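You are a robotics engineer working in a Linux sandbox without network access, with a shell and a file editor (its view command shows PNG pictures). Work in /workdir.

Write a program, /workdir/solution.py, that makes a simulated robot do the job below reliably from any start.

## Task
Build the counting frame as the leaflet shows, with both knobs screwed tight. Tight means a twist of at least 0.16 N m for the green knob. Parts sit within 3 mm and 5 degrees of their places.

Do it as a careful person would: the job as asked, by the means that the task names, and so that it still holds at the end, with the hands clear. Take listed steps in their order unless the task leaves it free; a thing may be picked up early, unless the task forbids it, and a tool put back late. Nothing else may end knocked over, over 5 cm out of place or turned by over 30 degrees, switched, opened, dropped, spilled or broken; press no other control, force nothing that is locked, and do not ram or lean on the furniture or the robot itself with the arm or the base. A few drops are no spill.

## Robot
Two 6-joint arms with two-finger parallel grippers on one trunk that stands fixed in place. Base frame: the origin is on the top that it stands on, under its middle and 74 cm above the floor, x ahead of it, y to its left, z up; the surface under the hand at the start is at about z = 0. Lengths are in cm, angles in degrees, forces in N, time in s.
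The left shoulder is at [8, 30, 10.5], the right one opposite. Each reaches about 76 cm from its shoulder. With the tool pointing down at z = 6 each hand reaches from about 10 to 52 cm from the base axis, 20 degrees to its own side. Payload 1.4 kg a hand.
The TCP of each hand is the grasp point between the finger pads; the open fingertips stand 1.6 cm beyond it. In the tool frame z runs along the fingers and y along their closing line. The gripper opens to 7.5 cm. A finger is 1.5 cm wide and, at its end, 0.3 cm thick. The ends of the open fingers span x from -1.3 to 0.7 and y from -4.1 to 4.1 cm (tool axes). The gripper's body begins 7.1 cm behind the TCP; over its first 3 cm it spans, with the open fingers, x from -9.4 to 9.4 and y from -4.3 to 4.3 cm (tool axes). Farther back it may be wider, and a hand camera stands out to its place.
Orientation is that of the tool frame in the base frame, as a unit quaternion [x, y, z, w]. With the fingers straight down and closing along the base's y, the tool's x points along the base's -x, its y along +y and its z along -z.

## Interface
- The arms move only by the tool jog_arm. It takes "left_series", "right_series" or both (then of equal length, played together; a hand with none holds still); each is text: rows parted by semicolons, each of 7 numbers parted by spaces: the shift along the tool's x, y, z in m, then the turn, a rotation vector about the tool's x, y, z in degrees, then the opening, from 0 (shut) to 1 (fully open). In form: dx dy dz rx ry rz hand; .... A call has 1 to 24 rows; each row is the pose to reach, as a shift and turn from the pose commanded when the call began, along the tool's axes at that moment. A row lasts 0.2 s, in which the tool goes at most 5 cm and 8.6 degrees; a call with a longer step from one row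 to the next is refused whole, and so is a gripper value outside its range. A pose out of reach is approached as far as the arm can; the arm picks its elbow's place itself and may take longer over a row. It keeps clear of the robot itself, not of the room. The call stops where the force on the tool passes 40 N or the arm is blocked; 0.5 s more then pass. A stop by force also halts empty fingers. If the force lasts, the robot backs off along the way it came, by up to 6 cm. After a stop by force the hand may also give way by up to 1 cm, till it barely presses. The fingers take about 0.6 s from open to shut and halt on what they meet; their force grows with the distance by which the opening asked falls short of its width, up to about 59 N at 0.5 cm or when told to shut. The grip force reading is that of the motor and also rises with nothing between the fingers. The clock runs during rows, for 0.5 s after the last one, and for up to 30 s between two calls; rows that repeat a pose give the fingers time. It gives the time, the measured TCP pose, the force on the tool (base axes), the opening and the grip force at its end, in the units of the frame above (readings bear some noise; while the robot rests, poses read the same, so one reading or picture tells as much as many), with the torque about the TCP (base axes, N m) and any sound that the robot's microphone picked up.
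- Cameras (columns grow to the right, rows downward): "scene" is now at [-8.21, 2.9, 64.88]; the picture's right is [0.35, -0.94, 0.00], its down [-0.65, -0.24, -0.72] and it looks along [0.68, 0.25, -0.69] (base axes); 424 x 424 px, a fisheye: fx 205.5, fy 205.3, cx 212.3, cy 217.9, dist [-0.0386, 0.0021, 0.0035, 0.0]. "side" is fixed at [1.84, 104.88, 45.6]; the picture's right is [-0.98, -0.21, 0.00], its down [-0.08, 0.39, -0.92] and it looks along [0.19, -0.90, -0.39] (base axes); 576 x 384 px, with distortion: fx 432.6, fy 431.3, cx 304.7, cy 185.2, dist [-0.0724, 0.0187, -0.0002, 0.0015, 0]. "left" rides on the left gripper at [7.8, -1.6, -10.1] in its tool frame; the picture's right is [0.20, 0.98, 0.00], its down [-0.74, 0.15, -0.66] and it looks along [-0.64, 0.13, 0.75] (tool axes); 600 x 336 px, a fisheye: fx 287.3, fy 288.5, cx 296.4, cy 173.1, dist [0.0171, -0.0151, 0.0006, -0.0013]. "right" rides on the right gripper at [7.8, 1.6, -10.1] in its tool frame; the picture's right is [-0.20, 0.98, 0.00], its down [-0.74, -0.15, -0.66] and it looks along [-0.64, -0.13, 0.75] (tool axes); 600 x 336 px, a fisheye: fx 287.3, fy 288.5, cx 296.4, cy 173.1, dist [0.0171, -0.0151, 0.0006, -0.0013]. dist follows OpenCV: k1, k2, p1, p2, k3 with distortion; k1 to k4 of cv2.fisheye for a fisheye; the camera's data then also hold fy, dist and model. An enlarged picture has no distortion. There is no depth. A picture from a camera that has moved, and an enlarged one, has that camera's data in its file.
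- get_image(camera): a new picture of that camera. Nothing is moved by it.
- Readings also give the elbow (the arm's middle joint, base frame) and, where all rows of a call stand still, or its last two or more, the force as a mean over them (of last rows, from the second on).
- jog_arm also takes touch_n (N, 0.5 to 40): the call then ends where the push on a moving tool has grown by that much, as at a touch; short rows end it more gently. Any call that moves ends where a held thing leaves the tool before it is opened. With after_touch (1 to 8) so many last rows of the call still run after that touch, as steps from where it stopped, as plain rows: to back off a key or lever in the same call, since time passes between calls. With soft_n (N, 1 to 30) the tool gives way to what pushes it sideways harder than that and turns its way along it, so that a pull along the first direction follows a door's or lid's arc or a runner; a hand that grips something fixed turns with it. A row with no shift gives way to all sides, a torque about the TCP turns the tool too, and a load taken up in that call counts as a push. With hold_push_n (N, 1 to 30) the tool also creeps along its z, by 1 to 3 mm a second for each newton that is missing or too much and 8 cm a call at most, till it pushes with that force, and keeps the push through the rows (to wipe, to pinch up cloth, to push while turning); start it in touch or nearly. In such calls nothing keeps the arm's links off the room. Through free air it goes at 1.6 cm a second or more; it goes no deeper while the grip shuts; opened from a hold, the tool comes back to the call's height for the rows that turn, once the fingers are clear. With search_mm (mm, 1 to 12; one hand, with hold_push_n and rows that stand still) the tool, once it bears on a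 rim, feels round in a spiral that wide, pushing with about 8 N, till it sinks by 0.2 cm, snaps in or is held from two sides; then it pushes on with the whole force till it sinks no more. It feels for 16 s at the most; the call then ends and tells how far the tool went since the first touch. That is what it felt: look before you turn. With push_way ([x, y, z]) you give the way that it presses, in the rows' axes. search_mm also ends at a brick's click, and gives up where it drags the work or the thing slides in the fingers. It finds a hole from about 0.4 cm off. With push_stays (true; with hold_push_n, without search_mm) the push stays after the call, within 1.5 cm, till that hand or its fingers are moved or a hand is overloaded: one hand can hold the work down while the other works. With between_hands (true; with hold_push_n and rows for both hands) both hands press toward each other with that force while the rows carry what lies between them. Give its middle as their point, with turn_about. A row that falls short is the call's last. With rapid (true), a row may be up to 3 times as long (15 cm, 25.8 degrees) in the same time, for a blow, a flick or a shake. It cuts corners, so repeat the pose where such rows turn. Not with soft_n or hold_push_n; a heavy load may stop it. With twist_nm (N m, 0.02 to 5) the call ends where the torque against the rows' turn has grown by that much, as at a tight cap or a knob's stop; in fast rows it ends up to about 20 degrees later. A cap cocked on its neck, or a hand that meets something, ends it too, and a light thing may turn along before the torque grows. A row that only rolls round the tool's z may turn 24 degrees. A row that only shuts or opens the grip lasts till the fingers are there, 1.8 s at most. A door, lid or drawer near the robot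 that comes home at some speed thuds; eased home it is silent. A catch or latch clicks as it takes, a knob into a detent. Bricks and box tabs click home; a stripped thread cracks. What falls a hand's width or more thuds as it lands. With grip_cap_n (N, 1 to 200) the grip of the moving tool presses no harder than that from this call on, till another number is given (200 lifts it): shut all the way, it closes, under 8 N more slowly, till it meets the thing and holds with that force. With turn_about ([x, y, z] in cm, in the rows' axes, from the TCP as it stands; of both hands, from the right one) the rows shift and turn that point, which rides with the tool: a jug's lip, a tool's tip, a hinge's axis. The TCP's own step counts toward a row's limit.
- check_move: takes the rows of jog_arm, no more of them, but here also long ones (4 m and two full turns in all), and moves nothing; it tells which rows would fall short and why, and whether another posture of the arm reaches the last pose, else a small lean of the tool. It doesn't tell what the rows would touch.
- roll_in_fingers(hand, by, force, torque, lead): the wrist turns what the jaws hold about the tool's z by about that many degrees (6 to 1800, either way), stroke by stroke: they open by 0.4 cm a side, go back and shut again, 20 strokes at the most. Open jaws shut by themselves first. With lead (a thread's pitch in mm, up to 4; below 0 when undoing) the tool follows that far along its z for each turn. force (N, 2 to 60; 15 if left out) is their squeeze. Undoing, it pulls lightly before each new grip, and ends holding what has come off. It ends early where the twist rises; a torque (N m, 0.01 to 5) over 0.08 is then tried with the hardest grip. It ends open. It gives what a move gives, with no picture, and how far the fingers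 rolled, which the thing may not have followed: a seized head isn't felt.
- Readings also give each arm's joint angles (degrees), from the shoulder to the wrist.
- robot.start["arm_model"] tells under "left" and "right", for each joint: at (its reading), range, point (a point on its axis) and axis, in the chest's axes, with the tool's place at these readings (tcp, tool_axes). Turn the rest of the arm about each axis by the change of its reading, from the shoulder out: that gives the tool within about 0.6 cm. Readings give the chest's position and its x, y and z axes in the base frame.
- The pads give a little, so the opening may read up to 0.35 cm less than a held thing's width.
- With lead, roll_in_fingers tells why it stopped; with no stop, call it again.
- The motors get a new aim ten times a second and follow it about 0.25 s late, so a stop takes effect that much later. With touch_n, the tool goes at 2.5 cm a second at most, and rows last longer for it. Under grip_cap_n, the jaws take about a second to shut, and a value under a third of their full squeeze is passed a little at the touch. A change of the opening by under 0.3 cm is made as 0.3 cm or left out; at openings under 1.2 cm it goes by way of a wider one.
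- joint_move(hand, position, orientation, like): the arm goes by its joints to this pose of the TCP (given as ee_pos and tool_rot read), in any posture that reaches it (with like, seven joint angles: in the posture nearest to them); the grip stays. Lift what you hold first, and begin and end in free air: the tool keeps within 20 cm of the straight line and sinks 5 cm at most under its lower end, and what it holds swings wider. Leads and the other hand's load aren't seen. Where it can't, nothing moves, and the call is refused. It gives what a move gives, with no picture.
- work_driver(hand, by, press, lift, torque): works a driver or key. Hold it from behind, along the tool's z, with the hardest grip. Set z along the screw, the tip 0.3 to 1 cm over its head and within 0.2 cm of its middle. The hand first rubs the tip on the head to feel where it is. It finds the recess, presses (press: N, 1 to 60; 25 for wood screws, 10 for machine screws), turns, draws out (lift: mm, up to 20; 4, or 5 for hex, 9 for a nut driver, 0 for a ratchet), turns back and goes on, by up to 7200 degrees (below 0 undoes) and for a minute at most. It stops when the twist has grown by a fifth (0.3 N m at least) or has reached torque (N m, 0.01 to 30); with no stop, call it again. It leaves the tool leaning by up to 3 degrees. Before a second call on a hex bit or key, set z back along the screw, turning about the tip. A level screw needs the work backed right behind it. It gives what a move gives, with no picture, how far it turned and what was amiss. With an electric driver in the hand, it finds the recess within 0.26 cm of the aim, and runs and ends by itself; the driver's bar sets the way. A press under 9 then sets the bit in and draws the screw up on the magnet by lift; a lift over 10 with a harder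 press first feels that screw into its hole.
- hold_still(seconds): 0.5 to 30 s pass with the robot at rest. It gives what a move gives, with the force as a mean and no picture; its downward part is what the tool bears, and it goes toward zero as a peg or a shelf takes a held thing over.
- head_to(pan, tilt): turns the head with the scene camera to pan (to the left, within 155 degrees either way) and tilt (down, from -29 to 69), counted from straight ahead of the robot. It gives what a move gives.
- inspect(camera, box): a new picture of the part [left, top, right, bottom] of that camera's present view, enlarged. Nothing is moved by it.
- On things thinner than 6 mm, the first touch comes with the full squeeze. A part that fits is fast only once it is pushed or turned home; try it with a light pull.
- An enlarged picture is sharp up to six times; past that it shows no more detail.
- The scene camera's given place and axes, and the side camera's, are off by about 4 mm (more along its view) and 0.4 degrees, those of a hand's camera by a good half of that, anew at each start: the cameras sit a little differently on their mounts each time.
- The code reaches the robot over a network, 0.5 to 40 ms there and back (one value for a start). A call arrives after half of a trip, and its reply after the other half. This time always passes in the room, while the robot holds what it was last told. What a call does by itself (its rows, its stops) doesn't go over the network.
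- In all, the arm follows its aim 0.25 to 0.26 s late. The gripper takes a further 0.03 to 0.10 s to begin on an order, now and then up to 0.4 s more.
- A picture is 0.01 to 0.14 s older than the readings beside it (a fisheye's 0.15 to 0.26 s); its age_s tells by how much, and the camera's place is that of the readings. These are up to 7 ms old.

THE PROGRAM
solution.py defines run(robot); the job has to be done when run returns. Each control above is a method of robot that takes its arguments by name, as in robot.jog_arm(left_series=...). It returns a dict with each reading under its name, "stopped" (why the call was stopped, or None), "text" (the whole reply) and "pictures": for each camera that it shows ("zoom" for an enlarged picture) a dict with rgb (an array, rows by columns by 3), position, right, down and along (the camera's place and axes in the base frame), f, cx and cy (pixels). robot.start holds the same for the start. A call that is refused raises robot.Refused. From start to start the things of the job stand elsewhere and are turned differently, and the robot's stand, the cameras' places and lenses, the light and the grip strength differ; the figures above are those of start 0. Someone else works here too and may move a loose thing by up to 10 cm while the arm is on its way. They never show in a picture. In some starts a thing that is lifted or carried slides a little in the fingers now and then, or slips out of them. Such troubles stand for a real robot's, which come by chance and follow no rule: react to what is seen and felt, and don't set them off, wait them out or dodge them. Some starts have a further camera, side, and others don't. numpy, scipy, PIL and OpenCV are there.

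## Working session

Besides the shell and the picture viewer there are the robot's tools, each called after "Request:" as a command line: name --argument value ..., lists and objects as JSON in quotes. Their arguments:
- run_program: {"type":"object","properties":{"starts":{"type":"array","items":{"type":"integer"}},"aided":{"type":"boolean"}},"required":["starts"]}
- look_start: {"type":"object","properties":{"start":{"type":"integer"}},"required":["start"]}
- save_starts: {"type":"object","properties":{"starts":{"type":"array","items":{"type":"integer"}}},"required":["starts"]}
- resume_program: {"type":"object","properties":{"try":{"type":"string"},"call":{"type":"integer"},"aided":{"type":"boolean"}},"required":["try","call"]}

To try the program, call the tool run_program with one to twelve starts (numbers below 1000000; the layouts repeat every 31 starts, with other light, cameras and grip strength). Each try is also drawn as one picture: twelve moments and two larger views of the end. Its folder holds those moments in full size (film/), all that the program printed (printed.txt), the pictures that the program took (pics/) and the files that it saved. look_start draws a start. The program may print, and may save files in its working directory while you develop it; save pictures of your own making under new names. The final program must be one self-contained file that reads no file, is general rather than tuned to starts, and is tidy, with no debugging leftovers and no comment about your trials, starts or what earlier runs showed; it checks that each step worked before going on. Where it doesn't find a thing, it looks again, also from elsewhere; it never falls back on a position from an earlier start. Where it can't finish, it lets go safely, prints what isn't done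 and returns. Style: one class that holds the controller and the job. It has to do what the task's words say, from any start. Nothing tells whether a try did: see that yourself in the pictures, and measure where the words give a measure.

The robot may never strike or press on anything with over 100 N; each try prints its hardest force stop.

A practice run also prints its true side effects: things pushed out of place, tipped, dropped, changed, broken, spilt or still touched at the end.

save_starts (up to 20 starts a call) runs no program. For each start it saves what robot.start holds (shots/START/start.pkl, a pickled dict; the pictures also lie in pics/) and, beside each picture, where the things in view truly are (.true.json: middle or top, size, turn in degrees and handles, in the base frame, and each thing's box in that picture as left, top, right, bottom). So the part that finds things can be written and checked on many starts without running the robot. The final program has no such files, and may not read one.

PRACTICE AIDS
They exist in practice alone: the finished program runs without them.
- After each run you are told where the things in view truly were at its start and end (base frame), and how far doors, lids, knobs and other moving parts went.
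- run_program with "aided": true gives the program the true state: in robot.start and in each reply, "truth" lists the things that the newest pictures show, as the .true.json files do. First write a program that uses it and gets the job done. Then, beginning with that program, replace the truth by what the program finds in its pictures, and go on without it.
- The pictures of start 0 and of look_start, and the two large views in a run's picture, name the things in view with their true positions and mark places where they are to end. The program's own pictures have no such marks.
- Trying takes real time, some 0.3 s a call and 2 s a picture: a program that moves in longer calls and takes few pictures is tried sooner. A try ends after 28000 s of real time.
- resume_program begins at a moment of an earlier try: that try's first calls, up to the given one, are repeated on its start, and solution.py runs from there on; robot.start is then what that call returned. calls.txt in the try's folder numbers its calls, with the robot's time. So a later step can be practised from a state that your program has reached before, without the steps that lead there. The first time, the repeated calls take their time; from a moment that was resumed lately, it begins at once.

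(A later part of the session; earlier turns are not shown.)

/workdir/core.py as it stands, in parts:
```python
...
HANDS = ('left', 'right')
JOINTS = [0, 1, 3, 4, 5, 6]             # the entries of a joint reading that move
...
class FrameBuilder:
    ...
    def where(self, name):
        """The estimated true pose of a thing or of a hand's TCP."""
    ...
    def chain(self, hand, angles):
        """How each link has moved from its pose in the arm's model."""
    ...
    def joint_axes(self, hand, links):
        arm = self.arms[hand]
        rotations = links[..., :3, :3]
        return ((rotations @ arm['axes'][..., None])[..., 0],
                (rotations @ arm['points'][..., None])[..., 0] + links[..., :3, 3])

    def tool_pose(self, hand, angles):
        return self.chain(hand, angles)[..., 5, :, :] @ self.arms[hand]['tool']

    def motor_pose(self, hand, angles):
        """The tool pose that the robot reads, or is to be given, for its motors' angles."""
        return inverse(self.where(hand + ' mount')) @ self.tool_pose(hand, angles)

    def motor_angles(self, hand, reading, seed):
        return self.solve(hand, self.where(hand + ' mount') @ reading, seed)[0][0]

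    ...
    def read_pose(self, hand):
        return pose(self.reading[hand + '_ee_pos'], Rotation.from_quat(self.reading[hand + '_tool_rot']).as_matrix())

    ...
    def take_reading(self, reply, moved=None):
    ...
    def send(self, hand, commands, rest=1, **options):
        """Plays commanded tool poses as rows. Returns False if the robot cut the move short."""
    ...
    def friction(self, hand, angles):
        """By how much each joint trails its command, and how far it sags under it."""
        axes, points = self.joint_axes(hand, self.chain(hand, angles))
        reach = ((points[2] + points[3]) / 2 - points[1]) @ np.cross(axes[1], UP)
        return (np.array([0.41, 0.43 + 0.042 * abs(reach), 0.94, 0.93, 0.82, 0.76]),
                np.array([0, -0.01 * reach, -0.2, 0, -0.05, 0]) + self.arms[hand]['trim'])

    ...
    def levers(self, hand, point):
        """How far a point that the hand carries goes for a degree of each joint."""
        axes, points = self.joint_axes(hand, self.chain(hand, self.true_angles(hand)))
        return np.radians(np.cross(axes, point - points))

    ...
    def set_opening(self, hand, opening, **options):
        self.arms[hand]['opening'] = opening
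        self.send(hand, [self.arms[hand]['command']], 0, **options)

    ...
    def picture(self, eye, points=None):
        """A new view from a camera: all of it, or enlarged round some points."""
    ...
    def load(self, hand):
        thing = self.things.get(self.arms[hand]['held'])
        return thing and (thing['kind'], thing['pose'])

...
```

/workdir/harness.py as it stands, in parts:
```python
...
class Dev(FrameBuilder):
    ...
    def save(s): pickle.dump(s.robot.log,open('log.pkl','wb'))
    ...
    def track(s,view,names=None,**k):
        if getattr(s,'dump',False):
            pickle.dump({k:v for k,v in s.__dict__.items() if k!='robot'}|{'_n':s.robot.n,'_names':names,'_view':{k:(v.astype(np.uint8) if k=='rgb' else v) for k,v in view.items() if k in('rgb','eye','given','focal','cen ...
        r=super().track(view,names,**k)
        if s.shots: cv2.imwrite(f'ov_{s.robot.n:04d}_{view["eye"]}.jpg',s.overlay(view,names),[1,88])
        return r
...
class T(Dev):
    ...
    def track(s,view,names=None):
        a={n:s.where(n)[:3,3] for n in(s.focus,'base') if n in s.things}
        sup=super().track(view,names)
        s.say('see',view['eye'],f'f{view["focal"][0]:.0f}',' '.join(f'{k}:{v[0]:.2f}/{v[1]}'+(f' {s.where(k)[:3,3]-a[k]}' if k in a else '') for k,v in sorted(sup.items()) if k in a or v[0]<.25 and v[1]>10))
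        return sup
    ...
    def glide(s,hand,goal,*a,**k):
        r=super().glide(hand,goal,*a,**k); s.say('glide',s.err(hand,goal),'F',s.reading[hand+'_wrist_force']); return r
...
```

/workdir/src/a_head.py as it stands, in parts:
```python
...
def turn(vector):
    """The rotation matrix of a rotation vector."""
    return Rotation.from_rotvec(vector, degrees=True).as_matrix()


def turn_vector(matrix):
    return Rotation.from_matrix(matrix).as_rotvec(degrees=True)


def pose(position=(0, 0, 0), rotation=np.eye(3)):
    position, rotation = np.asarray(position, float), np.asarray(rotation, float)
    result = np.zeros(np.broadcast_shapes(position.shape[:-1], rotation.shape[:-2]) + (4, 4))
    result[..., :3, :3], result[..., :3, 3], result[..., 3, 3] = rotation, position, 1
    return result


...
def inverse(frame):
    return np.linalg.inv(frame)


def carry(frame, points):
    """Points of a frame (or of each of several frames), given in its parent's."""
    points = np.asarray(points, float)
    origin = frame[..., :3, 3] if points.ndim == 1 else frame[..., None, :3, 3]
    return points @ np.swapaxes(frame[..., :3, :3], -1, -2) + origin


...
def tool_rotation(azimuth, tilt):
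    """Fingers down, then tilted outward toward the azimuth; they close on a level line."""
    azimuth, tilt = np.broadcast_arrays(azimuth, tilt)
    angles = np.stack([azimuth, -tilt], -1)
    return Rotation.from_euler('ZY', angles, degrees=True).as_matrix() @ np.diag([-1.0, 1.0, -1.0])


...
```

```bash
cd /workdir/runs/022_start0; ls | grep -v -E "^(ov_|tr_|ck_)"; python3 - <<'E'
import pickle
log=pickle.load(open('log.pkl','rb'))
n,name,k,r=log[952]
print(k); print(r['text'][:1500]); 
for t in r['truth']: print(t)
E
ls /workdir/runs
```

```text
calls.txt
film
film.png
log.pkl
pics
printed.txt
solution.py
{'left_series': '0.000792 0.000742 0.003941 3.132436 0.599209 5.163696 0.000000; -0.000780 0.002463 0.000469 6.513263 -0.528278 10.060825 0.000000; -0.001094 0.003652 0.001003 9.763594 -0.731805 15.114180 0.000000; -0.001094 0.003652 0.001003 9.763594 -0.731805 15.114180 0.000000', 'twist_nm': 0.3}
t: 1645.6
left_ee_pos: [21.7, 9.53, 21.06]
left_tool_rot: [0.449, 0.821, -0.146, 0.322]
left_wrist_force: [-0.9, -1.8, 3.8]
left_torque: [-0.02, 0.23, 0.58]
left_gripper_width: 2.68
left_grip_force: 58.3
left_joint angles: [53.3, -28.6, 0.0, 113.1, 54.1, 90.1, -4.2]
left_elbow: [-0.39, 38.51, 33.71]
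right_ee_pos: [-22.86, -53.99, 24.84]
right_tool_rot: [0.915, 0.33, -0.22, 0.076]
right_wrist_force: [-0.3, 1.1, -0.5]
right_torque: [-0.03, 0.03, -0.03]
right_gripper_width: 4.61
right_grip_force: 0.1
right_joint angles: [-140.1, 14.3, 0.0, 60.6, 78.3, 90.5, 0.1]
right_elbow: [-0.49, -35.5, 36.11]
left joints allow a turn about the tool's z of: [120.0, -130.0]
chest position: [0.0, 0.01, 10.48]
chest axes: [[1.0, 0.0, 0.0], [0.0, 1.0, 0.0], [0.0, 0.0, 1.0]]
head pan, tilt: [18.1, 52.2]
{'name': 'counting frame base', 'centre': [17.1, 1.7, 9.3], 'size': [23.6, 8.0, 18.6], 'yaw': 60.0, 'tilt': 0, 'foot_top_z': [0.0, 18.6]}
{'name': 'wooden rod', 'centre': [14.6, -2.6, 8.7], 'size': [1.0, 1.0, 16.0], 'yaw': -132.0, 'tilt': 0, 'foot_top_z': [0.7, 16.7]}
{'name': 'wooden rod', 'centre': [17.1, 1.7, 8.7], 'size': [1.0, 1.0, 16.0], 'yaw': -132.0, 'tilt': 0, 'foot_top_z': [0.7, 16.7]}
{'name': 'wooden rod', 'centre': [19.6, 6.0, 8.7], 'size': [1.0, 1.0, 16.0], 'yaw': -87.0, 'tilt': 0, 'foot_top_z': [0.7, 16.7]}
{'name': 'red wooden bead', 'centre': [14.7, -2.5, 4.1], 'size': [3.2, 3.0, 2.6], 'yaw': 126.0, 'tilt': 0, 'foot_top_z': [2.8, 5.4]}
{'name': 'red wooden bead', 'centre': [14.6, -2.5, 6.7], 'size': [3.2, 3.0, 2.6], 'yaw': 62.0, 'tilt': 0, 'foot_top_z': [5.4, 8.0]}
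{'name': 'yellow wooden bead', 'centre': [17.1, 1.7, 6.7], 'size': [3.2, 3.0, 2.6], 'yaw': 91.0, 'tilt': 0, 'foot_top_z': [5.4, 8.0]}
{'name': 'yellow wooden bead', 'centre': [17.1, 1.7, 4.1], 'size': [3.2, 3.0, 2.6], 'yaw': 136.0, 'tilt': 0, 'foot_top_z': [2.8, 5.4]}
{'name': 'yellow wooden bead', 'centre': [17.1, 1.7, 9.3], 'size': [3.2, 3.0, 2.6], 'yaw': 124.0, 'tilt': 0, 'foot_top_z': [8.0, 10.6]}
{'name': 'blue wooden bead', 'centre': [19.6, 6.0, 4.1], 'size': [3.2, 3.0, 2.6], 'yaw': 49.0, 'tilt': 0, 'foot_top_z': [2.8, 5.4]}
{'name': 'blue wooden bead', 'centre': [19.5, 6.0, 11.9], 'size': [3.2, 3.0, 2.6], 'yaw': 91.0, 'tilt': 0, 'foot_top_z': [10.6, 13.2]}
{'name': 'blue wooden bead', 'centre': [19.6, 6.0, 9.3], 'size': [3.2, 3.0, 2.6], 'yaw': 112.0, 'tilt': 0, 'foot_top_z': [8.0, 10.6]}
{'name': 'blue wooden bead', 'centre': [19.6, 6.0, 6.7], 'size': [3.2, 3.0, 2.6], 'yaw': 112.0, 'tilt': 0, 'foot_top_z': [5.4, 8.0]}
{'name': 'top rail', 'centre': [17.1, 1.8, 16.7], 'size': [23.6, 3.2, 1.7], 'yaw': -121.0, 'tilt': 0, 'foot_top_z': [15.8, 17.5]}
{'name': 'green knob', 'centre': [22.0, 10.2, 18.7], 'size': [2.8, 2.8, 2.4], 'yaw': 92.0, 'tilt': 0, 'foot_top_z': [17.5, 19.9]}
{'name': 'green knob', 'centre': [12.1, -6.7, 18.7], 'size': [2.8, 2.8, 2.4], 'yaw': -167.0, 'tilt': 0, 'foot_top_z': [17.5, 19.9]}
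003_start3
004_start0
004_start6
004_start9
005_start3
006_start11
006_start3
006_start7
007_start3
008_start3
009_start0
010_start3
010_start7
011_start3
012_start3
012_start7
012_start9
013_start0
014_start0
015_start0
016_start0
017_start0
018_start0
019_start0
020_start1
020_start3
021_start1
021_start13
021_start16
021_start17
021_start28
021_start3
021_start4
021_start9
022_start0
```

```bash
cd /workdir; cat > t30.py <<'E'
import pickle,sys
from harness import *
R='runs/022_start0/'
log=pickle.load(open(R+'log.pkl','rb'))
d=Dev.__new__(Dev); d.__dict__.update(pickle.load(open(R+'ck_57.pkl','rb')))
cmd={h:d.arms[h]['command'] for h in HANDS}
rows=[]
for n,name,k,r in log[57:]:
    if name!='jog_arm': continue
    h='left' if 'left_series' in k else 'right'
    last=np.array(k[h+'_series'].split(';')[-1].split(),float)
    cmd[h]=cmd[h]@pose(last[:3]*100,turn(last[3:6]))
    d.reading=r
    if r['stopped']: print(n,'stopped'); cmd[h]=d.read_pose(h)
    q=np.array(r[h+'_joint angles'])[JOINTS]
    qc=d.motor_angles(h,cmd[h],q)
    links=d.chain(h,q); axes,points=d.joint_axes(h,links); tcp=(links[5]@d.arms[h]['tool'])[:3,3]
    F=np.array(r[h+'_wrist_force']); M=np.array(r[h+'_torque'])
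    tau=np.cross(axes,(tcp-points)/100)@F+axes@M
    rows.append(np.r_[n,h=='left',qc-q,tau,q])
rows=np.array(rows); np.save('/tmp/stiff.npy',rows)
for hand in (0,1):
  a=rows[rows[:,1]==hand]
  for j in range(6):
    x=np.radians(a[:,2+j]); y=a[:,8+j]
    p=np.polyfit(x,y,1); print(hand,j,'k',p.round(2),'res',np.std(y-np.polyval(p,x)).round(3),'sd',y.std().round(2),'range deg',np.degrees([x.min(),x.max()]).round(1))
E
python3 t30.py
```

```text
0 0 k [-11.82  -0.07] res 0.404 sd 0.41 range deg [-0.3  0.6]
0 1 k [4.58 0.02] res 0.716 sd 0.72 range deg [-1.9  1.6]
0 2 k [-91.35   0.02] res 0.797 sd 1.5 range deg [-1.9  1.5]
0 3 k [36.94  0.2 ] res 0.951 sd 1.08 range deg [-1.7  1.2]
0 4 k [-0.91  0.01] res 0.152 sd 0.15 range deg [-1.4  1. ]
0 5 k [-6.95 -0.04] res 0.102 sd 0.13 range deg [-1.3  2.2]
1 0 k [-40.49   0.25] res 0.52 sd 0.59 range deg [-0.8  1.2]
1 1 k [ 4.55 -0.16] res 0.811 sd 0.81 range deg [-1.7  2.4]
1 2 k [-76.77  -0.55] res 0.792 sd 1.52 range deg [-2.7  1.3]
1 3 k [50.96 -0.09] res 0.716 sd 1.07 range deg [-1.5  2.4]
1 4 k [ 2.73 -0.07] res 0.21 sd 0.21 range deg [-2.2  1.7]
1 5 k [-10.67   0.05] res 0.106 sd 0.22 range deg [-3.4  2.1]
```

```bash
cd /workdir; cat > t30.py <<'E'
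import pickle,sys
from harness import *
R='runs/022_start0/'
log=pickle.load(open(R+'log.pkl','rb'))
d=Dev.__new__(Dev); d.__dict__.update(pickle.load(open(R+'ck_57.pkl','rb')))
cmd={h:d.arms[h]['command'] for h in HANDS}
rows=[]
for n,name,k,r in log[57:]:
    if name!='jog_arm': continue
    h='left' if 'left_series' in k else 'right'
    last=np.array(k[h+'_series'].split(';')[-1].split(),float)
    cmd[h]=cmd[h]@pose(last[:3]*100,turn(last[3:6]))
    d.reading=r
    q=np.array(r[h+'_joint angles'])[JOINTS]
    qc=d.motor_angles(h,cmd[h],q)
    links=d.chain(h,q); axes,points=d.joint_axes(h,links); tcp=(links[5]@d.arms[h]['tool'])[:3,3]
    JT=np.hstack([np.cross(axes,(tcp-points)/100),axes])
    rows.append((n,h,qc-q,JT,np.r_[r[h+'_wrist_force'],r[h+'_torque']],q))
pickle.dump(rows,open('/tmp/stiff.pkl','wb'))
for hand in HANDS:
  for lo,hi in((0,490),(531,999)):
    a=[r for r in rows if r[1]==hand and lo<r[0]<hi and r[5][0]>-100]
    if len(a)<20: continue
    for sel in (slice(0,3),slice(3,6)):
        A=np.vstack([np.hstack([np.linalg.inv(r[3])*np.radians(r[2]),np.linalg.inv(r[3])])[sel] for r in a]); y=np.concatenate([r[4][sel] for r in a])
        p=np.linalg.lstsq(A,y,rcond=None)[0]; print(hand,lo,len(a),p[:6].round(1),p[6:].round(2),'res',np.std(y-A@p).round(3),'sd',y.std().round(3))
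for r in rows[:25]: print(r[0],r[1],r[2].round(2),(r[3]@r[4]).round(2),r[4])
E
python3 t30.py
```

```text
left 0 223 [-32.7 -36.7 -28.3  -8.5   0.6  -7.4] [ 2.03 -0.45 -0.51 -0.41 -1.15 -1.6 ] res 1.054 sd 2.727
left 0 223 [ 3.2  0.3 -1.2 -2.2 -3.1 -4. ] [ 0.04  0.03 -0.06 -0.07 -0.02  0.01] res 0.032 sd 0.057
left 531 343 [-31.5 -35.1 -32.9  10.1  -4.4  -4.5] [-0.29 -0.32 -0.73 -0.19  0.21  0.39] res 1.38 sd 3.403
left 531 343 [ 4.4  6.3 -3.9  1.4 -0.9 -4.2] [-0.23 -0.03  0.    0.02  0.03  0.05] res 0.093 sd 0.124
right 531 21 [-49.5 -38.1 -25.7  -9.2  -9.7   4.9] [-4.67 -0.09  0.15  0.02  4.11  2.65] res 1.219 sd 3.659
right 531 21 [23.8  0.3 -0.8 -2.  -6.3 -2.3] [-0.26  0.05  0.1   0.06  0.08 -0.01] res 0.069 sd 0.088
58 left [ 0.4   0.59 -0.11 -0.59 -0.48 -0.87] [-0.14 -0.03  0.8   0.92  0.13  0.08] [-2.7  -2.   -0.9   0.01  0.1   0.1 ]
59 left [ 0.73 -1.45  0.52 -0.59 -0.38 -0.74] [-0.77 -0.86 -2.4  -1.87  0.32 -0.12] [ 6.2  -3.5   4.3   0.06  0.05  0.07]
61 left [ 0.67  0.85  1.29 -1.37  0.78  0.76] [-0.89 -1.04 -0.99 -0.28  0.33 -0.15] [ 1.9   1.3   3.    0.05  0.07 -0.06]
63 left [ 0.61  1.15  0.92 -1.11  0.75  0.9 ] [-0.62 -1.02 -0.71 -0.02  0.23 -0.16] [ 0.8   1.6   2.7   0.06  0.07 -0.11]
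65 left [ 0.41  1.15  0.82 -0.91  0.75  0.5 ] [-0.43 -2.14 -1.83 -0.35  0.13 -0.05] [ 0.9   0.5   6.    0.15  0.19 -0.02]
66 left [ 0.46  1.04 -0.92  0.53  0.6   0.62] [-0.18  0.7   2.29  1.92  0.04  0.03] [-4.8   5.6  -3.7  -0.08 -0.03 -0.08]
68 left [ 0.7  -1.33  0.86  0.51  0.92  0.84] [-0.48 -0.68 -2.24 -1.92  0.15 -0.15] [ 3.4  -6.    3.5  -0.1   0.04 -0.09]
70 left [-0.25 -1.45  0.9  -1.2  -0.56  0.79] [ 0.05 -0.69 -1.94 -1.45  0.1  -0.11] [ 1.5  -5.1   3.4   0.1  -0.11 -0.01]
71 left [ 0.17 -0.13 -0.27 -0.14  0.06 -0.17] [ 0.34  0.37  0.43  0.16 -0.14  0.07] [-1.    0.1  -1.2  -0.03 -0.02  0.03]
72 left [ 0.12 -0.09 -0.34 -0.07  0.   -0.23] [-0.07  0.55  1.16  0.77  0.    0.05] [-0.7   2.6  -2.3  -0.06  0.01  0.03]
76 left [-0.47 -1.67  1.25 -1.45 -0.99 -0.96] [ 0.54 -0.95 -2.43 -1.74 -0.21  0.09] [ 0.4  -6.5   4.4   0.09  0.03  0.08]
77 left [-0.04 -0.05 -0.39  0.08 -0.06 -0.09] [ 0.03  0.16  0.15  0.03 -0.01  0.01] [-0.1   0.   -0.5  -0.02 -0.01  0.01]
78 left [-0.12 -0.11 -0.33 -0.05 -0.2  -0.13] [ 0.01  0.51  0.62  0.29  0.02 -0.01] [-0.2   0.6  -1.5   0.02 -0.03  0.  ]
79 left [-0.03 -0.15 -0.45  0.02 -0.01 -0.15] [ 0.08  0.25  0.45  0.26 -0.02  0.03] [-0.5   0.8  -1.   -0.03 -0.02  0.02]
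83 left [-0.04 -0.09 -0.43 -0.02 -0.1  -0.12] [ 0.09  0.23  0.42  0.27 -0.01  0.02] [-0.5   0.7  -0.8   0.02 -0.03  0.02]
90 left [-0.04  1.19 -0.43  0.08 -0.   -0.12] [ 0.24  0.61  1.52  1.11 -0.09  0.05] [-1.8   3.6  -2.5  -0.01 -0.02  0.01]
91 left [ 0.11 -1.11  0.78 -1.21  0.55  0.64] [-0.15 -1.01 -2.36 -1.53  0.06 -0.11] [ 2.2  -5.3   4.1   0.13  0.05 -0.06]
92 left [ 0.21 -1.01  0.28 -0.51  0.55  0.64] [-0.09 -0.46 -2.03 -1.61  0.04 -0.11] [ 2.3  -5.9   2.5   0.05  0.01 -0.07]
93 left [-0.43 -1.03 -1.36  0.88  0.51 -0.73] [ 0.47  0.93  0.83  0.17 -0.24  0.12] [-1.2  -0.5  -2.7  -0.06  0.02  0.04]
95 left [-0.33  1.37 -1.27  0.9  -0.71 -0.55] [ 0.47  1.57  3.02  2.26 -0.15  0.19] [-6.1   5.1  -6.   -0.02 -0.06  0.06]
97 left [ 0.55  1.7  -0.15 -0.14  0.77  0.93] [-0.17 -0.83 -0.21  0.32  0.04 -0.09] [-0.8   1.8   1.7   0.02  0.03 -0.1 ]
99 left [ 0.57  1.38  0.51 -0.73  0.65  0.82] [-0.31 -0.79 -0.58 -0.09  0.06 -0.08] [ 0.6   0.6   2.    0.02  0.08 -0.08]
100 left [ 0.15 -0.07 -0.74  0.4   0.03 -0.04] [ 0.11  0.72  0.44  0.02 -0.05  0.06] [ 0.1  -0.6  -1.6  -0.01  0.01  0.04]
101 left [ 0.18 -0.33 -0.74  0.54  0.01  0.01] [-0.12  0.62  0.53  0.17  0.06  0.03] [ 0.    0.3  -1.5   0.   -0.02  0.04]
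102 left [ 0.16 -0.13 -0.67  0.27  0.03 -0.01] [ 0.3   0.12 -0.01 -0.1  -0.09  0.05] [-0.3  -0.8  -0.3  -0.01 -0.03  0.04]
```

```bash
cd /workdir; cp -r src /tmp/src_ctx4; cat > solution.py <<'E'
from harness import *
def run(robot):
    d=Dev(robot); h='right'; d.shots=False
    d.track(d.picture(h), [h + ' finger+', h + ' finger-'])
    d.set_opening(h,0)
    K=np.array([80,80,80,10,10,10.]); out=[]
    for xy,az,tilt in(((42,-34),0,35),((36,-36),-55,35)):
        R=tool_rotation(az,tilt)
        d.glide(h,pose([*xy,8],R),1.5)
        d.glide(h,pose([*xy,1.2],R),.8)
        q0=d.arms[h]['angles'].copy(); arm=d.arms[h]
        for F in([0,0,-3],[0,0,-6],[0,0,-10],[0,3,-10],[0,-3,-10],[3,0,-10],[-3,0,-10],[0,0,-14],[0,0,-6]):
            q=arm['angles'].copy()
            lev=np.degrees(d.levers(h,carry(d.where(h),[0,0,1.6])))/100
            off=np.degrees(lev@F/K)
            lag,sag=d.friction(h,q)
            sw=np.append(np.linspace(2.6,.9,10)*(-1.)**np.arange(10),0)
            d.send(h,d.motor_pose(h,np.array([q0+sag+off]*2+list(q0+sag+off+np.outer(sw,lag*[1,-1,1,-1,1,1])))),2)
            q=arm['angles'].copy(); qc=d.motor_angles(h,arm['command'],q)
            lev=np.degrees(d.levers(h,carry(d.where(h),[0,0,1.6])))/100
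            r=d.reading; axes,points=d.joint_axes(h,d.chain(h,q)); tcp=d.tool_pose(h,q)[:3,3]
            tau=np.cross(axes,(tcp-points)/100)@r[h+'_wrist_force']+axes@r[h+'_torque']
            print(F,'moved',(q-q0).round(2),'defl',(qc-q-sag).round(2),'F',r[h+'_wrist_force'],r[h+'_torque'],'tau',tau.round(2),'k',(-tau/np.radians(qc-q-sag)).round())
            out.append((qc-q-sag,tau))
        arm['way']=np.zeros(6)
        d.glide(h,pose([*xy,8],R),1.5)
    pickle.dump(out,open('out.pkl','wb'))
E
```

```text
(no output)
```

Request:
run_program --starts '[0]' --aided true

```text
start 0: the program crashed; ended at 0 s after 0 calls; force stops 0; side effects: none; picture: runs/023_start0/film.png
truly, at the start (base frame, cm): counting frame base middle [20.0, -1.2, 9.3], turned 74.0 degrees; wooden rod middle [36.1, 1.7, 8.5], turned -99.0 degrees; wooden rod middle [35.4, -2.8, 8.5], turned -99.0 degrees; wooden rod middle [34.8, -7.2, 8.5], turned -99.0 degrees; red wooden bead middle [24.2, 50.7, 1.8], turned -105.0 degrees; red wooden bead middle [16.4, 46.1, 1.8], turned -105.0 degrees; yellow wooden bead middle [19.7, 58.5, 1.8], turned -105.0 degrees; yellow wooden bead middle [28.8, 42.9, 1.8], turned -105.0 degrees; yellow wooden bead middle [25.9, 56.9, 1.8], turned -105.0 degrees; blue wooden bead middle [18.1, 52.3, 1.8], turned -105.0 degrees; blue wooden bead middle [22.6, 44.5, 1.8], turned -105.0 degrees; blue wooden bead middle [32.1, 55.2, 1.8], turned -105.0 degrees; blue wooden bead middle [30.4, 49.0, 1.8], turned -105.0 degrees; top rail middle [37.8, 20.9, 0.9], turned -75.0 degrees; green knob middle [16.0, 20.3, 1.2], turned 100.0 degrees; green knob middle [37.0, -17.0, 1.2], turned 162.0 degrees
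truly, at the end (base frame, cm): counting frame base middle [20.0, -1.2, 9.3], turned 74.0 degrees; wooden rod middle [36.1, 1.7, 8.5], turned -99.0 degrees; wooden rod middle [35.4, -2.8, 8.5], turned -99.0 degrees; wooden rod middle [34.8, -7.2, 8.5], turned -99.0 degrees; red wooden bead middle [24.2, 50.7, 1.8], turned -105.0 degrees; red wooden bead middle [16.4, 46.1, 1.8], turned -105.0 degrees; yellow wooden bead middle [19.7, 58.5, 1.8], turned -105.0 degrees; yellow wooden bead middle [28.8, 42.9, 1.8], turned -105.0 degrees; yellow wooden bead middle [25.9, 56.9, 1.8], turned -105.0 degrees; blue wooden bead middle [18.1, 52.3, 1.8], turned -105.0 degrees; blue wooden bead middle [22.6, 44.5, 1.8], turned -105.0 degrees; blue wooden bead middle [32.1, 55.2, 1.8], turned -105.0 degrees; blue wooden bead middle [30.4, 49.0, 1.8], turned -105.0 degrees; top rail middle [37.8, 20.9, 0.9], turned -75.0 degrees; green knob middle [16.0, 20.3, 1.2], turned 100.0 degrees; green knob middle [37.0, -17.0, 1.2], turned 162.0 degrees
Traceback (most recent call last):
  File "solution.py", line 1, in <module>
    from harness import *
ModuleNotFoundError: No module named 'harness'
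```

```bash
cd /workdir; head -5 runs/022_start0/solution.py; sed -i "1i import sys; sys.path.insert(0,'/workdir')" solution.py
```

```text
import sys; sys.path.insert(0,'/workdir')
from harness import *
def run(robot):
    go(robot,dump=True)
```

Request:
run_program --starts '[0]' --aided true

```text
start 0: the program ran to its end; ended at 79 s after 26 calls; force stops 0; side effects: none; picture: runs/024_start0/film.png
truly, at the start (base frame, cm): counting frame base middle [20.0, -1.2, 9.3], turned 74.0 degrees; wooden rod middle [36.1, 1.7, 8.5], turned -99.0 degrees; wooden rod middle [35.4, -2.8, 8.5], turned -99.0 degrees; wooden rod middle [34.8, -7.2, 8.5], turned -99.0 degrees; red wooden bead middle [24.2, 50.7, 1.8], turned -105.0 degrees; red wooden bead middle [16.4, 46.1, 1.8], turned -105.0 degrees; yellow wooden bead middle [19.7, 58.5, 1.8], turned -105.0 degrees; yellow wooden bead middle [28.8, 42.9, 1.8], turned -105.0 degrees; yellow wooden bead middle [25.9, 56.9, 1.8], turned -105.0 degrees; blue wooden bead middle [18.1, 52.3, 1.8], turned -105.0 degrees; blue wooden bead middle [22.6, 44.5, 1.8], turned -105.0 degrees; blue wooden bead middle [32.1, 55.2, 1.8], turned -105.0 degrees; blue wooden bead middle [30.4, 49.0, 1.8], turned -105.0 degrees; top rail middle [37.8, 20.9, 0.9], turned -75.0 degrees; green knob middle [16.0, 20.3, 1.2], turned 100.0 degrees; green knob middle [37.0, -17.0, 1.2], turned 162.0 degrees
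truly, at the end (base frame, cm): counting frame base middle [20.0, -1.2, 9.3], turned 74.0 degrees; wooden rod middle [36.1, 1.7, 8.5], turned -99.0 degrees; wooden rod middle [35.4, -2.8, 8.5], turned -99.0 degrees; wooden rod middle [34.8, -7.2, 8.5], turned -99.0 degrees; red wooden bead middle [24.2, 50.7, 1.8], turned -105.0 degrees; red wooden bead middle [16.4, 46.1, 1.8], turned -105.0 degrees; yellow wooden bead middle [19.7, 58.5, 1.8], turned -105.0 degrees; yellow wooden bead middle [28.8, 42.9, 1.8], turned -105.0 degrees; yellow wooden bead middle [25.9, 56.9, 1.8], turned -105.0 degrees; blue wooden bead middle [18.1, 52.3, 1.8], turned -105.0 degrees; blue wooden bead middle [22.6, 44.5, 1.8], turned -105.0 degrees; blue wooden bead middle [32.1, 55.2, 1.8], turned -105.0 degrees; blue wooden bead middle [30.4, 49.0, 1.8], turned -105.0 degrees; top rail middle [37.8, 20.9, 0.9], turned -75.0 degrees; green knob middle [16.0, 20.3, 1.2], turned 100.0 degrees; green knob middle [37.0, -17.0, 1.2], turned 162.0 degrees
 [0.8, 0.0, 8.2] [-0.01, -0.1, -0.03] tau [ 0.   -2.92 -2.96 -1.05 -0.06  0.02] k [-2. 65. 54.  6.  4.  7.]
[0, 0, -14] moved [-0.08  0.27 -0.15  0.87 -0.14  0.3 ] defl [ 0.08  3.18  3.39  7.4   0.85 -0.34] F [0.2, 0.2, 12.4] [-0.02, -0.06, -0.06] tau [ 0.02 -4.24 -4.02 -1.27 -0.09  0.05] k [-13.  76.  68.  10.   6.   9.]
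[0, 0, -6] moved [ 0.03 -0.18  0.1   0.17 -0.09  0.32] defl [-0.03  1.66  1.28  3.36  0.39 -0.34] F [-0.6, -0.1, 5.4] [0.04, -0.07, -0.04] tau [-0.1  -1.84 -1.58 -0.46 -0.03  0.05] k [-213.   63.   71.    8.    5.    9.]
[0, 0, -3] moved [-0.01 -0.08 -0.15  0.33 -0.1   0.09] defl [ 0.01  0.69  0.77  0.84 -0.8  -0.08] F [0.2, 0.5, 2.5] [-0.02, 0.05, -0.05] tau [ 0.11 -0.66 -0.73 -0.15  0.07  0.03] k [-816.   55.   54.   10.    5.   21.]
[0, 0, -6] moved [ 0.   -0.02  0.    0.17 -0.14  0.2 ] defl [-0.    1.25  1.25  2.14 -1.66 -0.17] F [-2.4, 0.9, 4.0] [-0.06, -0.06, -0.04] tau [ 0.09 -0.97 -0.36  0.25  0.16 -0.02] k [5158.   45.   16.   -7.    6.   -8.]
[0, 0, -10] moved [ 0.03  0.18 -0.19  0.48 -0.33  0.23] defl [-0.03  1.85  2.27  3.37 -2.66 -0.19] F [1.7, 0.2, 9.7] [-0.05, 0.12, 0.0] tau [ 0.16 -2.73 -3.22 -0.86  0.41 -0.01] k [319.  84.  81.  15.   9.  -4.]
[0, 3, -10] moved [ 0.28 -0.01 -0.07  0.47 -0.61  0.38] defl [ 0.36  2.05  2.16  3.44 -5.38  0.09] F [-1.1, -1.9, 8.9] [-0.09, -0.04, -0.02] tau [-0.65 -2.43 -2.21 -0.34  0.81 -0.09] k [102.  68.  59.   6.   9.  53.]
[0, -3, -10] moved [-0.17  0.12 -0.1   0.45 -0.02  0.33] defl [-0.48  1.9   2.16  3.24  0.14 -0.74] F [-1.7, 1.7, 9.2] [0.01, -0.06, -0.03] tau [ 0.37 -2.47 -2.06 -0.21  0.19  0.03] k [ 44.  75.  55.   4. -75.   2.]
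[3, 0, -10] moved [ 0.14  0.04 -0.12  0.25 -0.42  0.34] defl [ 0.    1.78  1.42 -0.66 -3.06  0.33] F [-4.7, -0.3, 9.1] [-0.06, 0.02, -0.06] tau [-0.42 -2.13 -0.95  0.53  0.64 -0.16] k [401247.     69.     38.     46.     12.     28.]
[-3, 0, -10] moved [ 0.    0.16 -0.15  0.94 -0.34  0.3 ] defl [-0.14  2.09  3.    7.09 -2.15 -0.89] F [2.2, 0.1, 9.7] [-0.02, 0.0, 0.02] tau [ 0.18 -2.87 -3.5  -1.08  0.38  0.05] k [71. 79. 67.  9. 10.  3.]
[0, 0, -14] moved [ 0.22  0.24 -0.15  0.72 -0.39  0.42] defl [-0.22  2.59  3.02  4.4  -3.76 -0.34] F [-1.4, 0.5, 12.1] [-0.03, -0.02, 0.0] tau [ 0.07 -3.26 -2.94 -0.41  0.52 -0.05] k [18. 72. 56.  5.  8. -8.]
[0, 0, -6] moved [ 0.01  0.   -0.13  0.43 -0.2   0.41] defl [-0.01  1.21  1.36  1.79 -1.57 -0.38] F [0.6, -0.2, 5.3] [-0.05, 0.02, -0.05] tau [-0.07 -1.51 -1.7  -0.45  0.32  0.03] k [-683.   71.   71.   14.   12.    4.]
```

```bash
cd /workdir; cat > solution.py <<'E'
import sys; sys.path.insert(0,'/workdir')
from harness import *
def run(robot):
    d=Dev(robot); h='right'; d.shots=False; arm=d.arms[h]
    d.glide(h,pose([38,-34,22],tool_rotation(0,35)),1.5)
    def raw(qs,**o):
        st=inverse(arm['command'])@d.motor_pose(h,np.array(qs))
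        rows=np.column_stack([st[:,:3,3]/100,turn_vector(st[:,:3,:3]),np.ones(len(st))])
        t=d.reading['t']
        r=d.robot.jog_arm(right_series='; '.join(' '.join(f'{v:.6f}' for v in row) for row in rows),**o); d.take_reading(r,h); arm['command']=d.motor_pose(h,qs[-1]); return r['t']-t
    q0=arm['angles'].copy()
    for j,v in((0,12),(1,8),(2,10),(3,16),(4,16),(5,22)):
        e=np.eye(6)[j]*v
        raw([q0-e*k for k in (0,.5,1)]+[q0-e]*2,rapid=True)
        for sgn in(1,-1):
            dt=raw([q0+sgn*e*k for k in(0,1)],rapid=True); a=arm['angles'].copy()
            d.take_reading(d.robot.hold_still(seconds=1)); b=arm['angles'].copy()
            print(j,sgn,'speed',v*5,'dt',round(dt,2),'tail',(b-a).round(2),'err',(b-q0-sgn*e).round(2))
E
```

```text
(no output)
```

Request:
run_program --starts '[0]' --aided true

```text
start 0: the program ran to its end; ended at 41 s after 31 calls; force stops 0; side effects: none; picture: runs/025_start0/film.png
truly, at the start (base frame, cm): counting frame base middle [20.0, -1.2, 9.3], turned 74.0 degrees; wooden rod middle [36.1, 1.7, 8.5], turned -99.0 degrees; wooden rod middle [35.4, -2.8, 8.5], turned -99.0 degrees; wooden rod middle [34.8, -7.2, 8.5], turned -99.0 degrees; red wooden bead middle [24.2, 50.7, 1.8], turned -105.0 degrees; red wooden bead middle [16.4, 46.1, 1.8], turned -105.0 degrees; yellow wooden bead middle [19.7, 58.5, 1.8], turned -105.0 degrees; yellow wooden bead middle [28.8, 42.9, 1.8], turned -105.0 degrees; yellow wooden bead middle [25.9, 56.9, 1.8], turned -105.0 degrees; blue wooden bead middle [18.1, 52.3, 1.8], turned -105.0 degrees; blue wooden bead middle [22.6, 44.5, 1.8], turned -105.0 degrees; blue wooden bead middle [32.1, 55.2, 1.8], turned -105.0 degrees; blue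 wooden bead middle [30.4, 49.0, 1.8], turned -105.0 degrees; top rail middle [37.8, 20.9, 0.9], turned -75.0 degrees; green knob middle [16.0, 20.3, 1.2], turned 100.0 degrees; green knob middle [37.0, -17.0, 1.2], turned 162.0 degrees
truly, at the end (base frame, cm): counting frame base middle [20.0, -1.2, 9.3], turned 74.0 degrees; wooden rod middle [36.1, 1.7, 8.5], turned -99.0 degrees; wooden rod middle [35.4, -2.8, 8.5], turned -99.0 degrees; wooden rod middle [34.8, -7.2, 8.5], turned -99.0 degrees; red wooden bead middle [24.2, 50.7, 1.8], turned -105.0 degrees; red wooden bead middle [16.4, 46.1, 1.8], turned -105.0 degrees; yellow wooden bead middle [19.7, 58.5, 1.8], turned -105.0 degrees; yellow wooden bead middle [28.8, 42.9, 1.8], turned -105.0 degrees; yellow wooden bead middle [25.9, 56.9, 1.8], turned -105.0 degrees; blue wooden bead middle [18.1, 52.3, 1.8], turned -105.0 degrees; blue wooden bead middle [22.6, 44.5, 1.8], turned -105.0 degrees; blue wooden bead middle [32.1, 55.2, 1.8], turned -105.0 degrees; blue wooden bead middle [30.4, 49.0, 1.8], turned -105.0 degrees; top rail middle [37.8, 20.9, 0.9], turned -75.0 degrees; green knob middle [16.0, 20.3, 1.2], turned 100.0 degrees; green knob middle [37.0, -17.0, 1.2], turned 162.0 degrees
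0 1 speed 60 dt 0.9 tail [ 0.19  0.03 -0.   -0.03 -0.   -0.01] err [-0.05 -0.03  0.06 -0.23 -0.23  0.36]
0 -1 speed 60 dt 1.0 tail [-0.19 -0.   -0.02  0.02  0.01  0.01] err [-0.18  0.06 -0.11 -0.05  0.21 -0.29]
1 1 speed 40 dt 0.9 tail [ 0.06 -0.01  0.01  0.   -0.02 -0.03] err [ 0.01 -0.4   0.63 -0.53 -0.09  0.11]
1 -1 speed 40 dt 0.9 tail [-0.02  0.16  0.06 -0.13 -0.01 -0.01] err [-0.06 -0.65 -0.33 -0.02 -0.07  0.04]
2 1 speed 50 dt 1.0 tail [-0.   -0.01  0.1   0.    0.04  0.09] err [-0.13 -0.07 -0.42 -0.02 -0.07  0.06]
2 -1 speed 50 dt 0.9 tail [-0.02 -0.01 -0.03 -0.05 -0.01 -0.01] err [-0.15  0.2   0.59  0.01 -0.07  0.04]
3 1 speed 80 dt 0.9 tail [ 0.08 -0.09  0.13  3.15  0.03  0.07] err [-0.05 -0.06 -0.6  -0.74 -0.07  0.04]
3 -1 speed 80 dt 0.9 tail [ 0.01  0.01  0.02 -3.13  0.01  0.01] err [-0.01  0.02 -0.69  0.97 -0.11  0.1 ]
4 1 speed 80 dt 0.9 tail [ 0.    0.06 -0.04  0.08  3.4   0.  ] err [ 0.14  0.05 -0.61 -0.84 -0.58  0.13]
4 -1 speed 80 dt 0.9 tail [ 0.05  0.12 -0.09  0.06 -3.37  0.04] err [ 0.09  0.08 -0.33 -0.64  0.99  0.09]
5 1 speed 110 dt 1.0 tail [ 0.   -0.04  0.14 -0.1   0.    5.2 ] err [ 0.13  0.03 -0.2  -0.63 -0.38 -0.27]
5 -1 speed 110 dt 0.9 tail [ 0.   -0.   -0.02  0.03 -0.06 -5.08] err [ 0.04  0.03 -0.23 -0.59 -0.44  0.75]
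```

```bash
cd /workdir; cat > t31.py <<'E'
import pickle,sys,numpy as np
R=sys.argv[1]
log=pickle.load(open(R+'/log.pkl','rb'))
tot={};last={}
for n,name,k,r in log:
    tr=r.get('truth')
    if not tr or name!='jog_arm': continue
    b=[t for t in tr if 'base' in t['name']]
    if not b: continue
    b=b[0]; ax=np.array([np.cos(np.radians(b['yaw'])),np.sin(np.radians(b['yaw']))])
    for t in tr:
        if 'knob' in t['name'] and t['centre'][2]>18 and t['centre'][2]<20:
            s=int(np.sign((np.array(t['centre'][:2])-b['centre'][:2])@ax)); y=t['yaw']-b['yaw']
            if s in last:
                d=(last[s]-y+90)%360-90; tot[s]+=d
                if abs(d)>3: print(n,s,tot[s],t['centre'][2],t['foot_top_z'],max(r['left_torque'][2],r['right_torque'][2]),b['yaw'])
            else: tot[s]=0
            last[s]=y
E
python3 t31.py runs/022_start0 | awk '$2==-1' | sed -n '1,6p;70,200p'; python3 t31.py runs/022_start0 | awk '$2==1' | (head -4; tail -8)
```

```text
525 -1 93.0 19.3 [18.1, 20.5] 0.1 74.0
547 -1 152.0 19.3 [18.1, 20.5] 0.13 74.0
548 -1 211.0 19.3 [18.0, 20.5] 0.17 74.0
555 -1 269.0 19.2 [18.0, 20.4] 0.11 73.0
556 -1 329.0 19.2 [18.0, 20.5] 0.14 73.0
562 -1 388.0 19.2 [18.0, 20.4] 0.11 73.0
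706 -1 2040.0 18.7 [17.5, 19.9] 0.08 67.0
707 -1 2056.0 18.7 [17.5, 19.9] 0.08 66.0
708 -1 2074.0 18.7 [17.5, 19.9] 0.12 66.0
709 -1 2092.0 18.8 [17.5, 20.0] 0.11 66.0
710 -1 2110.0 18.8 [17.5, 20.0] 0.15 66.0
711 -1 2128.0 18.8 [17.5, 20.0] 0.13 66.0
717 -1 2144.0 18.7 [17.5, 19.9] 0.14 65.0
718 -1 2161.0 18.7 [17.5, 19.9] 0.2 65.0
719 -1 2178.0 18.7 [17.5, 19.9] 0.31 65.0
720 -1 2193.0 18.7 [17.5, 19.9] 0.52 65.0
757 1 115.0 19.3 [18.1, 20.5] 0.09 63.0
777 1 173.0 19.3 [18.0, 20.5] 0.17 64.0
778 1 233.0 19.3 [18.0, 20.5] 0.14 64.0
784 1 293.0 19.2 [18.0, 20.4] 0.13 65.0
```

```bash
cd /workdir; ls runs/022_start0/pics | head -40 | grep png | tr '\n' ' '; cat mont.py; cat t23.py; python3 mont.py 3 500 runs/022_start0/pics/014_scene.png runs/022_start0/pics/016_zoom.png runs/022_start0/pics/019_zoom.png
```

```text
000_left.png 000_right.png 000_scene.png 000_side.png 001_left.png 004_right.png 016_scene.png 017_scene.png 018_zoom.png 019_zoom.png 020_zoom.png 021_zoom.png 022_zoom.png 023_zoom.png 027_right.png 028_right.png 035_left.png 036_left.png 043_right.png 044_right.png import cv2,numpy as np,glob,sys
def mont(fs,cols,w,out='/tmp/a.png',label=True):
    ims=[]
    for f in fs:
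        i=cv2.imread(f) if isinstance(f,str) else f
        h=int(round(i.shape[0]*w/i.shape[1]))
        i=cv2.resize(i,(w,h),interpolation=cv2.INTER_CUBIC if w>i.shape[1] else cv2.INTER_AREA)
        if label and isinstance(f,str): cv2.putText(i,'/'.join(f.split('/')[-3::2]),(3,14),0,0.45,(0,255,255),1)
        ims.append(i)
    rows=[]
    for k in range(0,len(ims),cols):
        r=ims[k:k+cols]; H=max(i.shape[0] for i in r)
        R=np.zeros((H,w*cols,3),np.uint8)
        for j,i in enumerate(r): R[:i.shape[0],j*w:(j+1)*w]=i
        rows.append(R)
    cv2.imwrite(out,np.vstack(rows))
if __name__=='__main__':
    mont(sys.argv[3:],int(sys.argv[1]),int(sys.argv[2]))
from harness import *
from ana import Fake
from mont import mont
def load(s):
    d=pickle.load(open(f'runs/021_start{s}/survey.pkl','rb'))
    b=Dev.__new__(Dev); b.__dict__.update(d['state']); b.shots=False
    tr={}
    for T_ in d['truths']:
        for t in T_ or []: tr[(t['name'],tuple(np.round(t['centre'])))]=t
    return b,[b.make_view('scene',p) for p in d['pics']],list(tr.values())
if __name__=='__main__':
    ims=[]
    for s in (3,9,13,16,17):
        b,vs,tr=load(s)
        xs,ys=np.meshgrid(np.arange(70,-10,-.4),np.arange(78,-72,-.4),indexing='ij')
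        P=np.dstack([xs,ys,0*xs+1]); out={k:np.zeros(xs.shape+(3,),np.float32) for k in('rgb','w','c')}
        for v in sorted(vs,key=lambda v:v['focal'][0]):
            u=b.project(v,b.where('scene eye'),P); ok=np.all((u>1)&(u<422),axis=2)
            out['rgb'][ok]=b.sample(v['rgb'],u)[ok][:,::-1]
            out['w'][ok]=255*np.dstack([b.sample(b.paint_map(v,p),u) for p in('white','wood','wood')])[ok]
            out['c'][ok]=255*np.dstack([b.sample(b.paint_map(v,'blue'),u),b.sample(b.paint_map(v,'green')+b.paint_map(v,'yellow'),u),b.sample(b.paint_map(v,'red')+b.paint_map(v,'yellow'),u)])[ok]
        ims+=[np.clip(o,0,255).astype(np.uint8) for o in out.values()]
    mont(ims,3,560); print(b.arms['left']['low'],b.arms['left']['high'],b.arms['left']['points'])[ WARN:0@0.015] global loadsave.cpp:275 findDecoder imread_('runs/022_start0/pics/014_scene.png'): can't open/read file: check file path/integrity
Traceback (most recent call last):
  File "/workdir/mont.py", line 18, in <module>
    mont(sys.argv[3:],int(sys.argv[1]),int(sys.argv[2]))
    ~~~~^^^^^^^^^^^^^^^^^^^^^^^^^^^^^^^^^^^^^^^^^^^^^^^^
  File "/workdir/mont.py", line 6, in mont
    h=int(round(i.shape[0]*w/i.shape[1]))
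                ^^^^^^^
AttributeError: 'NoneType' object has no attribute 'shape'
```

View /tmp/a.png

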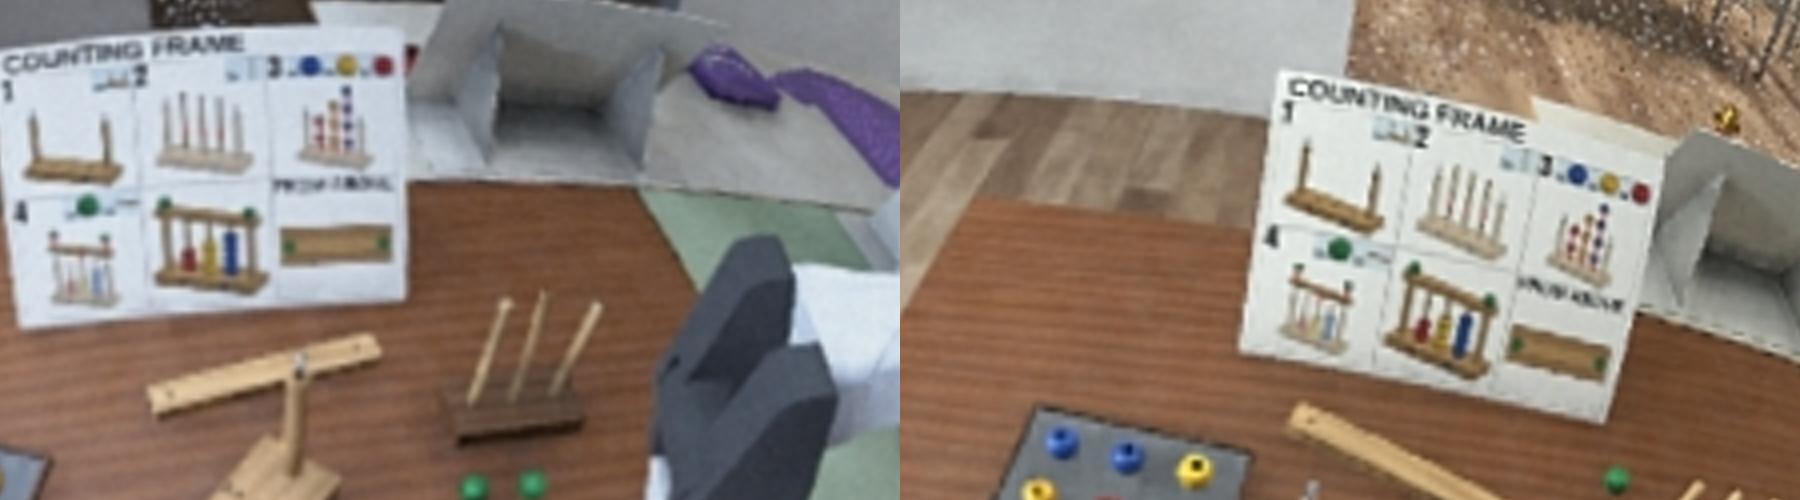

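```bash
cd /workdir; python3 mont.py 3 500 runs/022_start0/pics/017_scene.png runs/022_start0/pics/019_zoom.png runs/022_start0/pics/022_zoom.png
```

```text
(no output)
```

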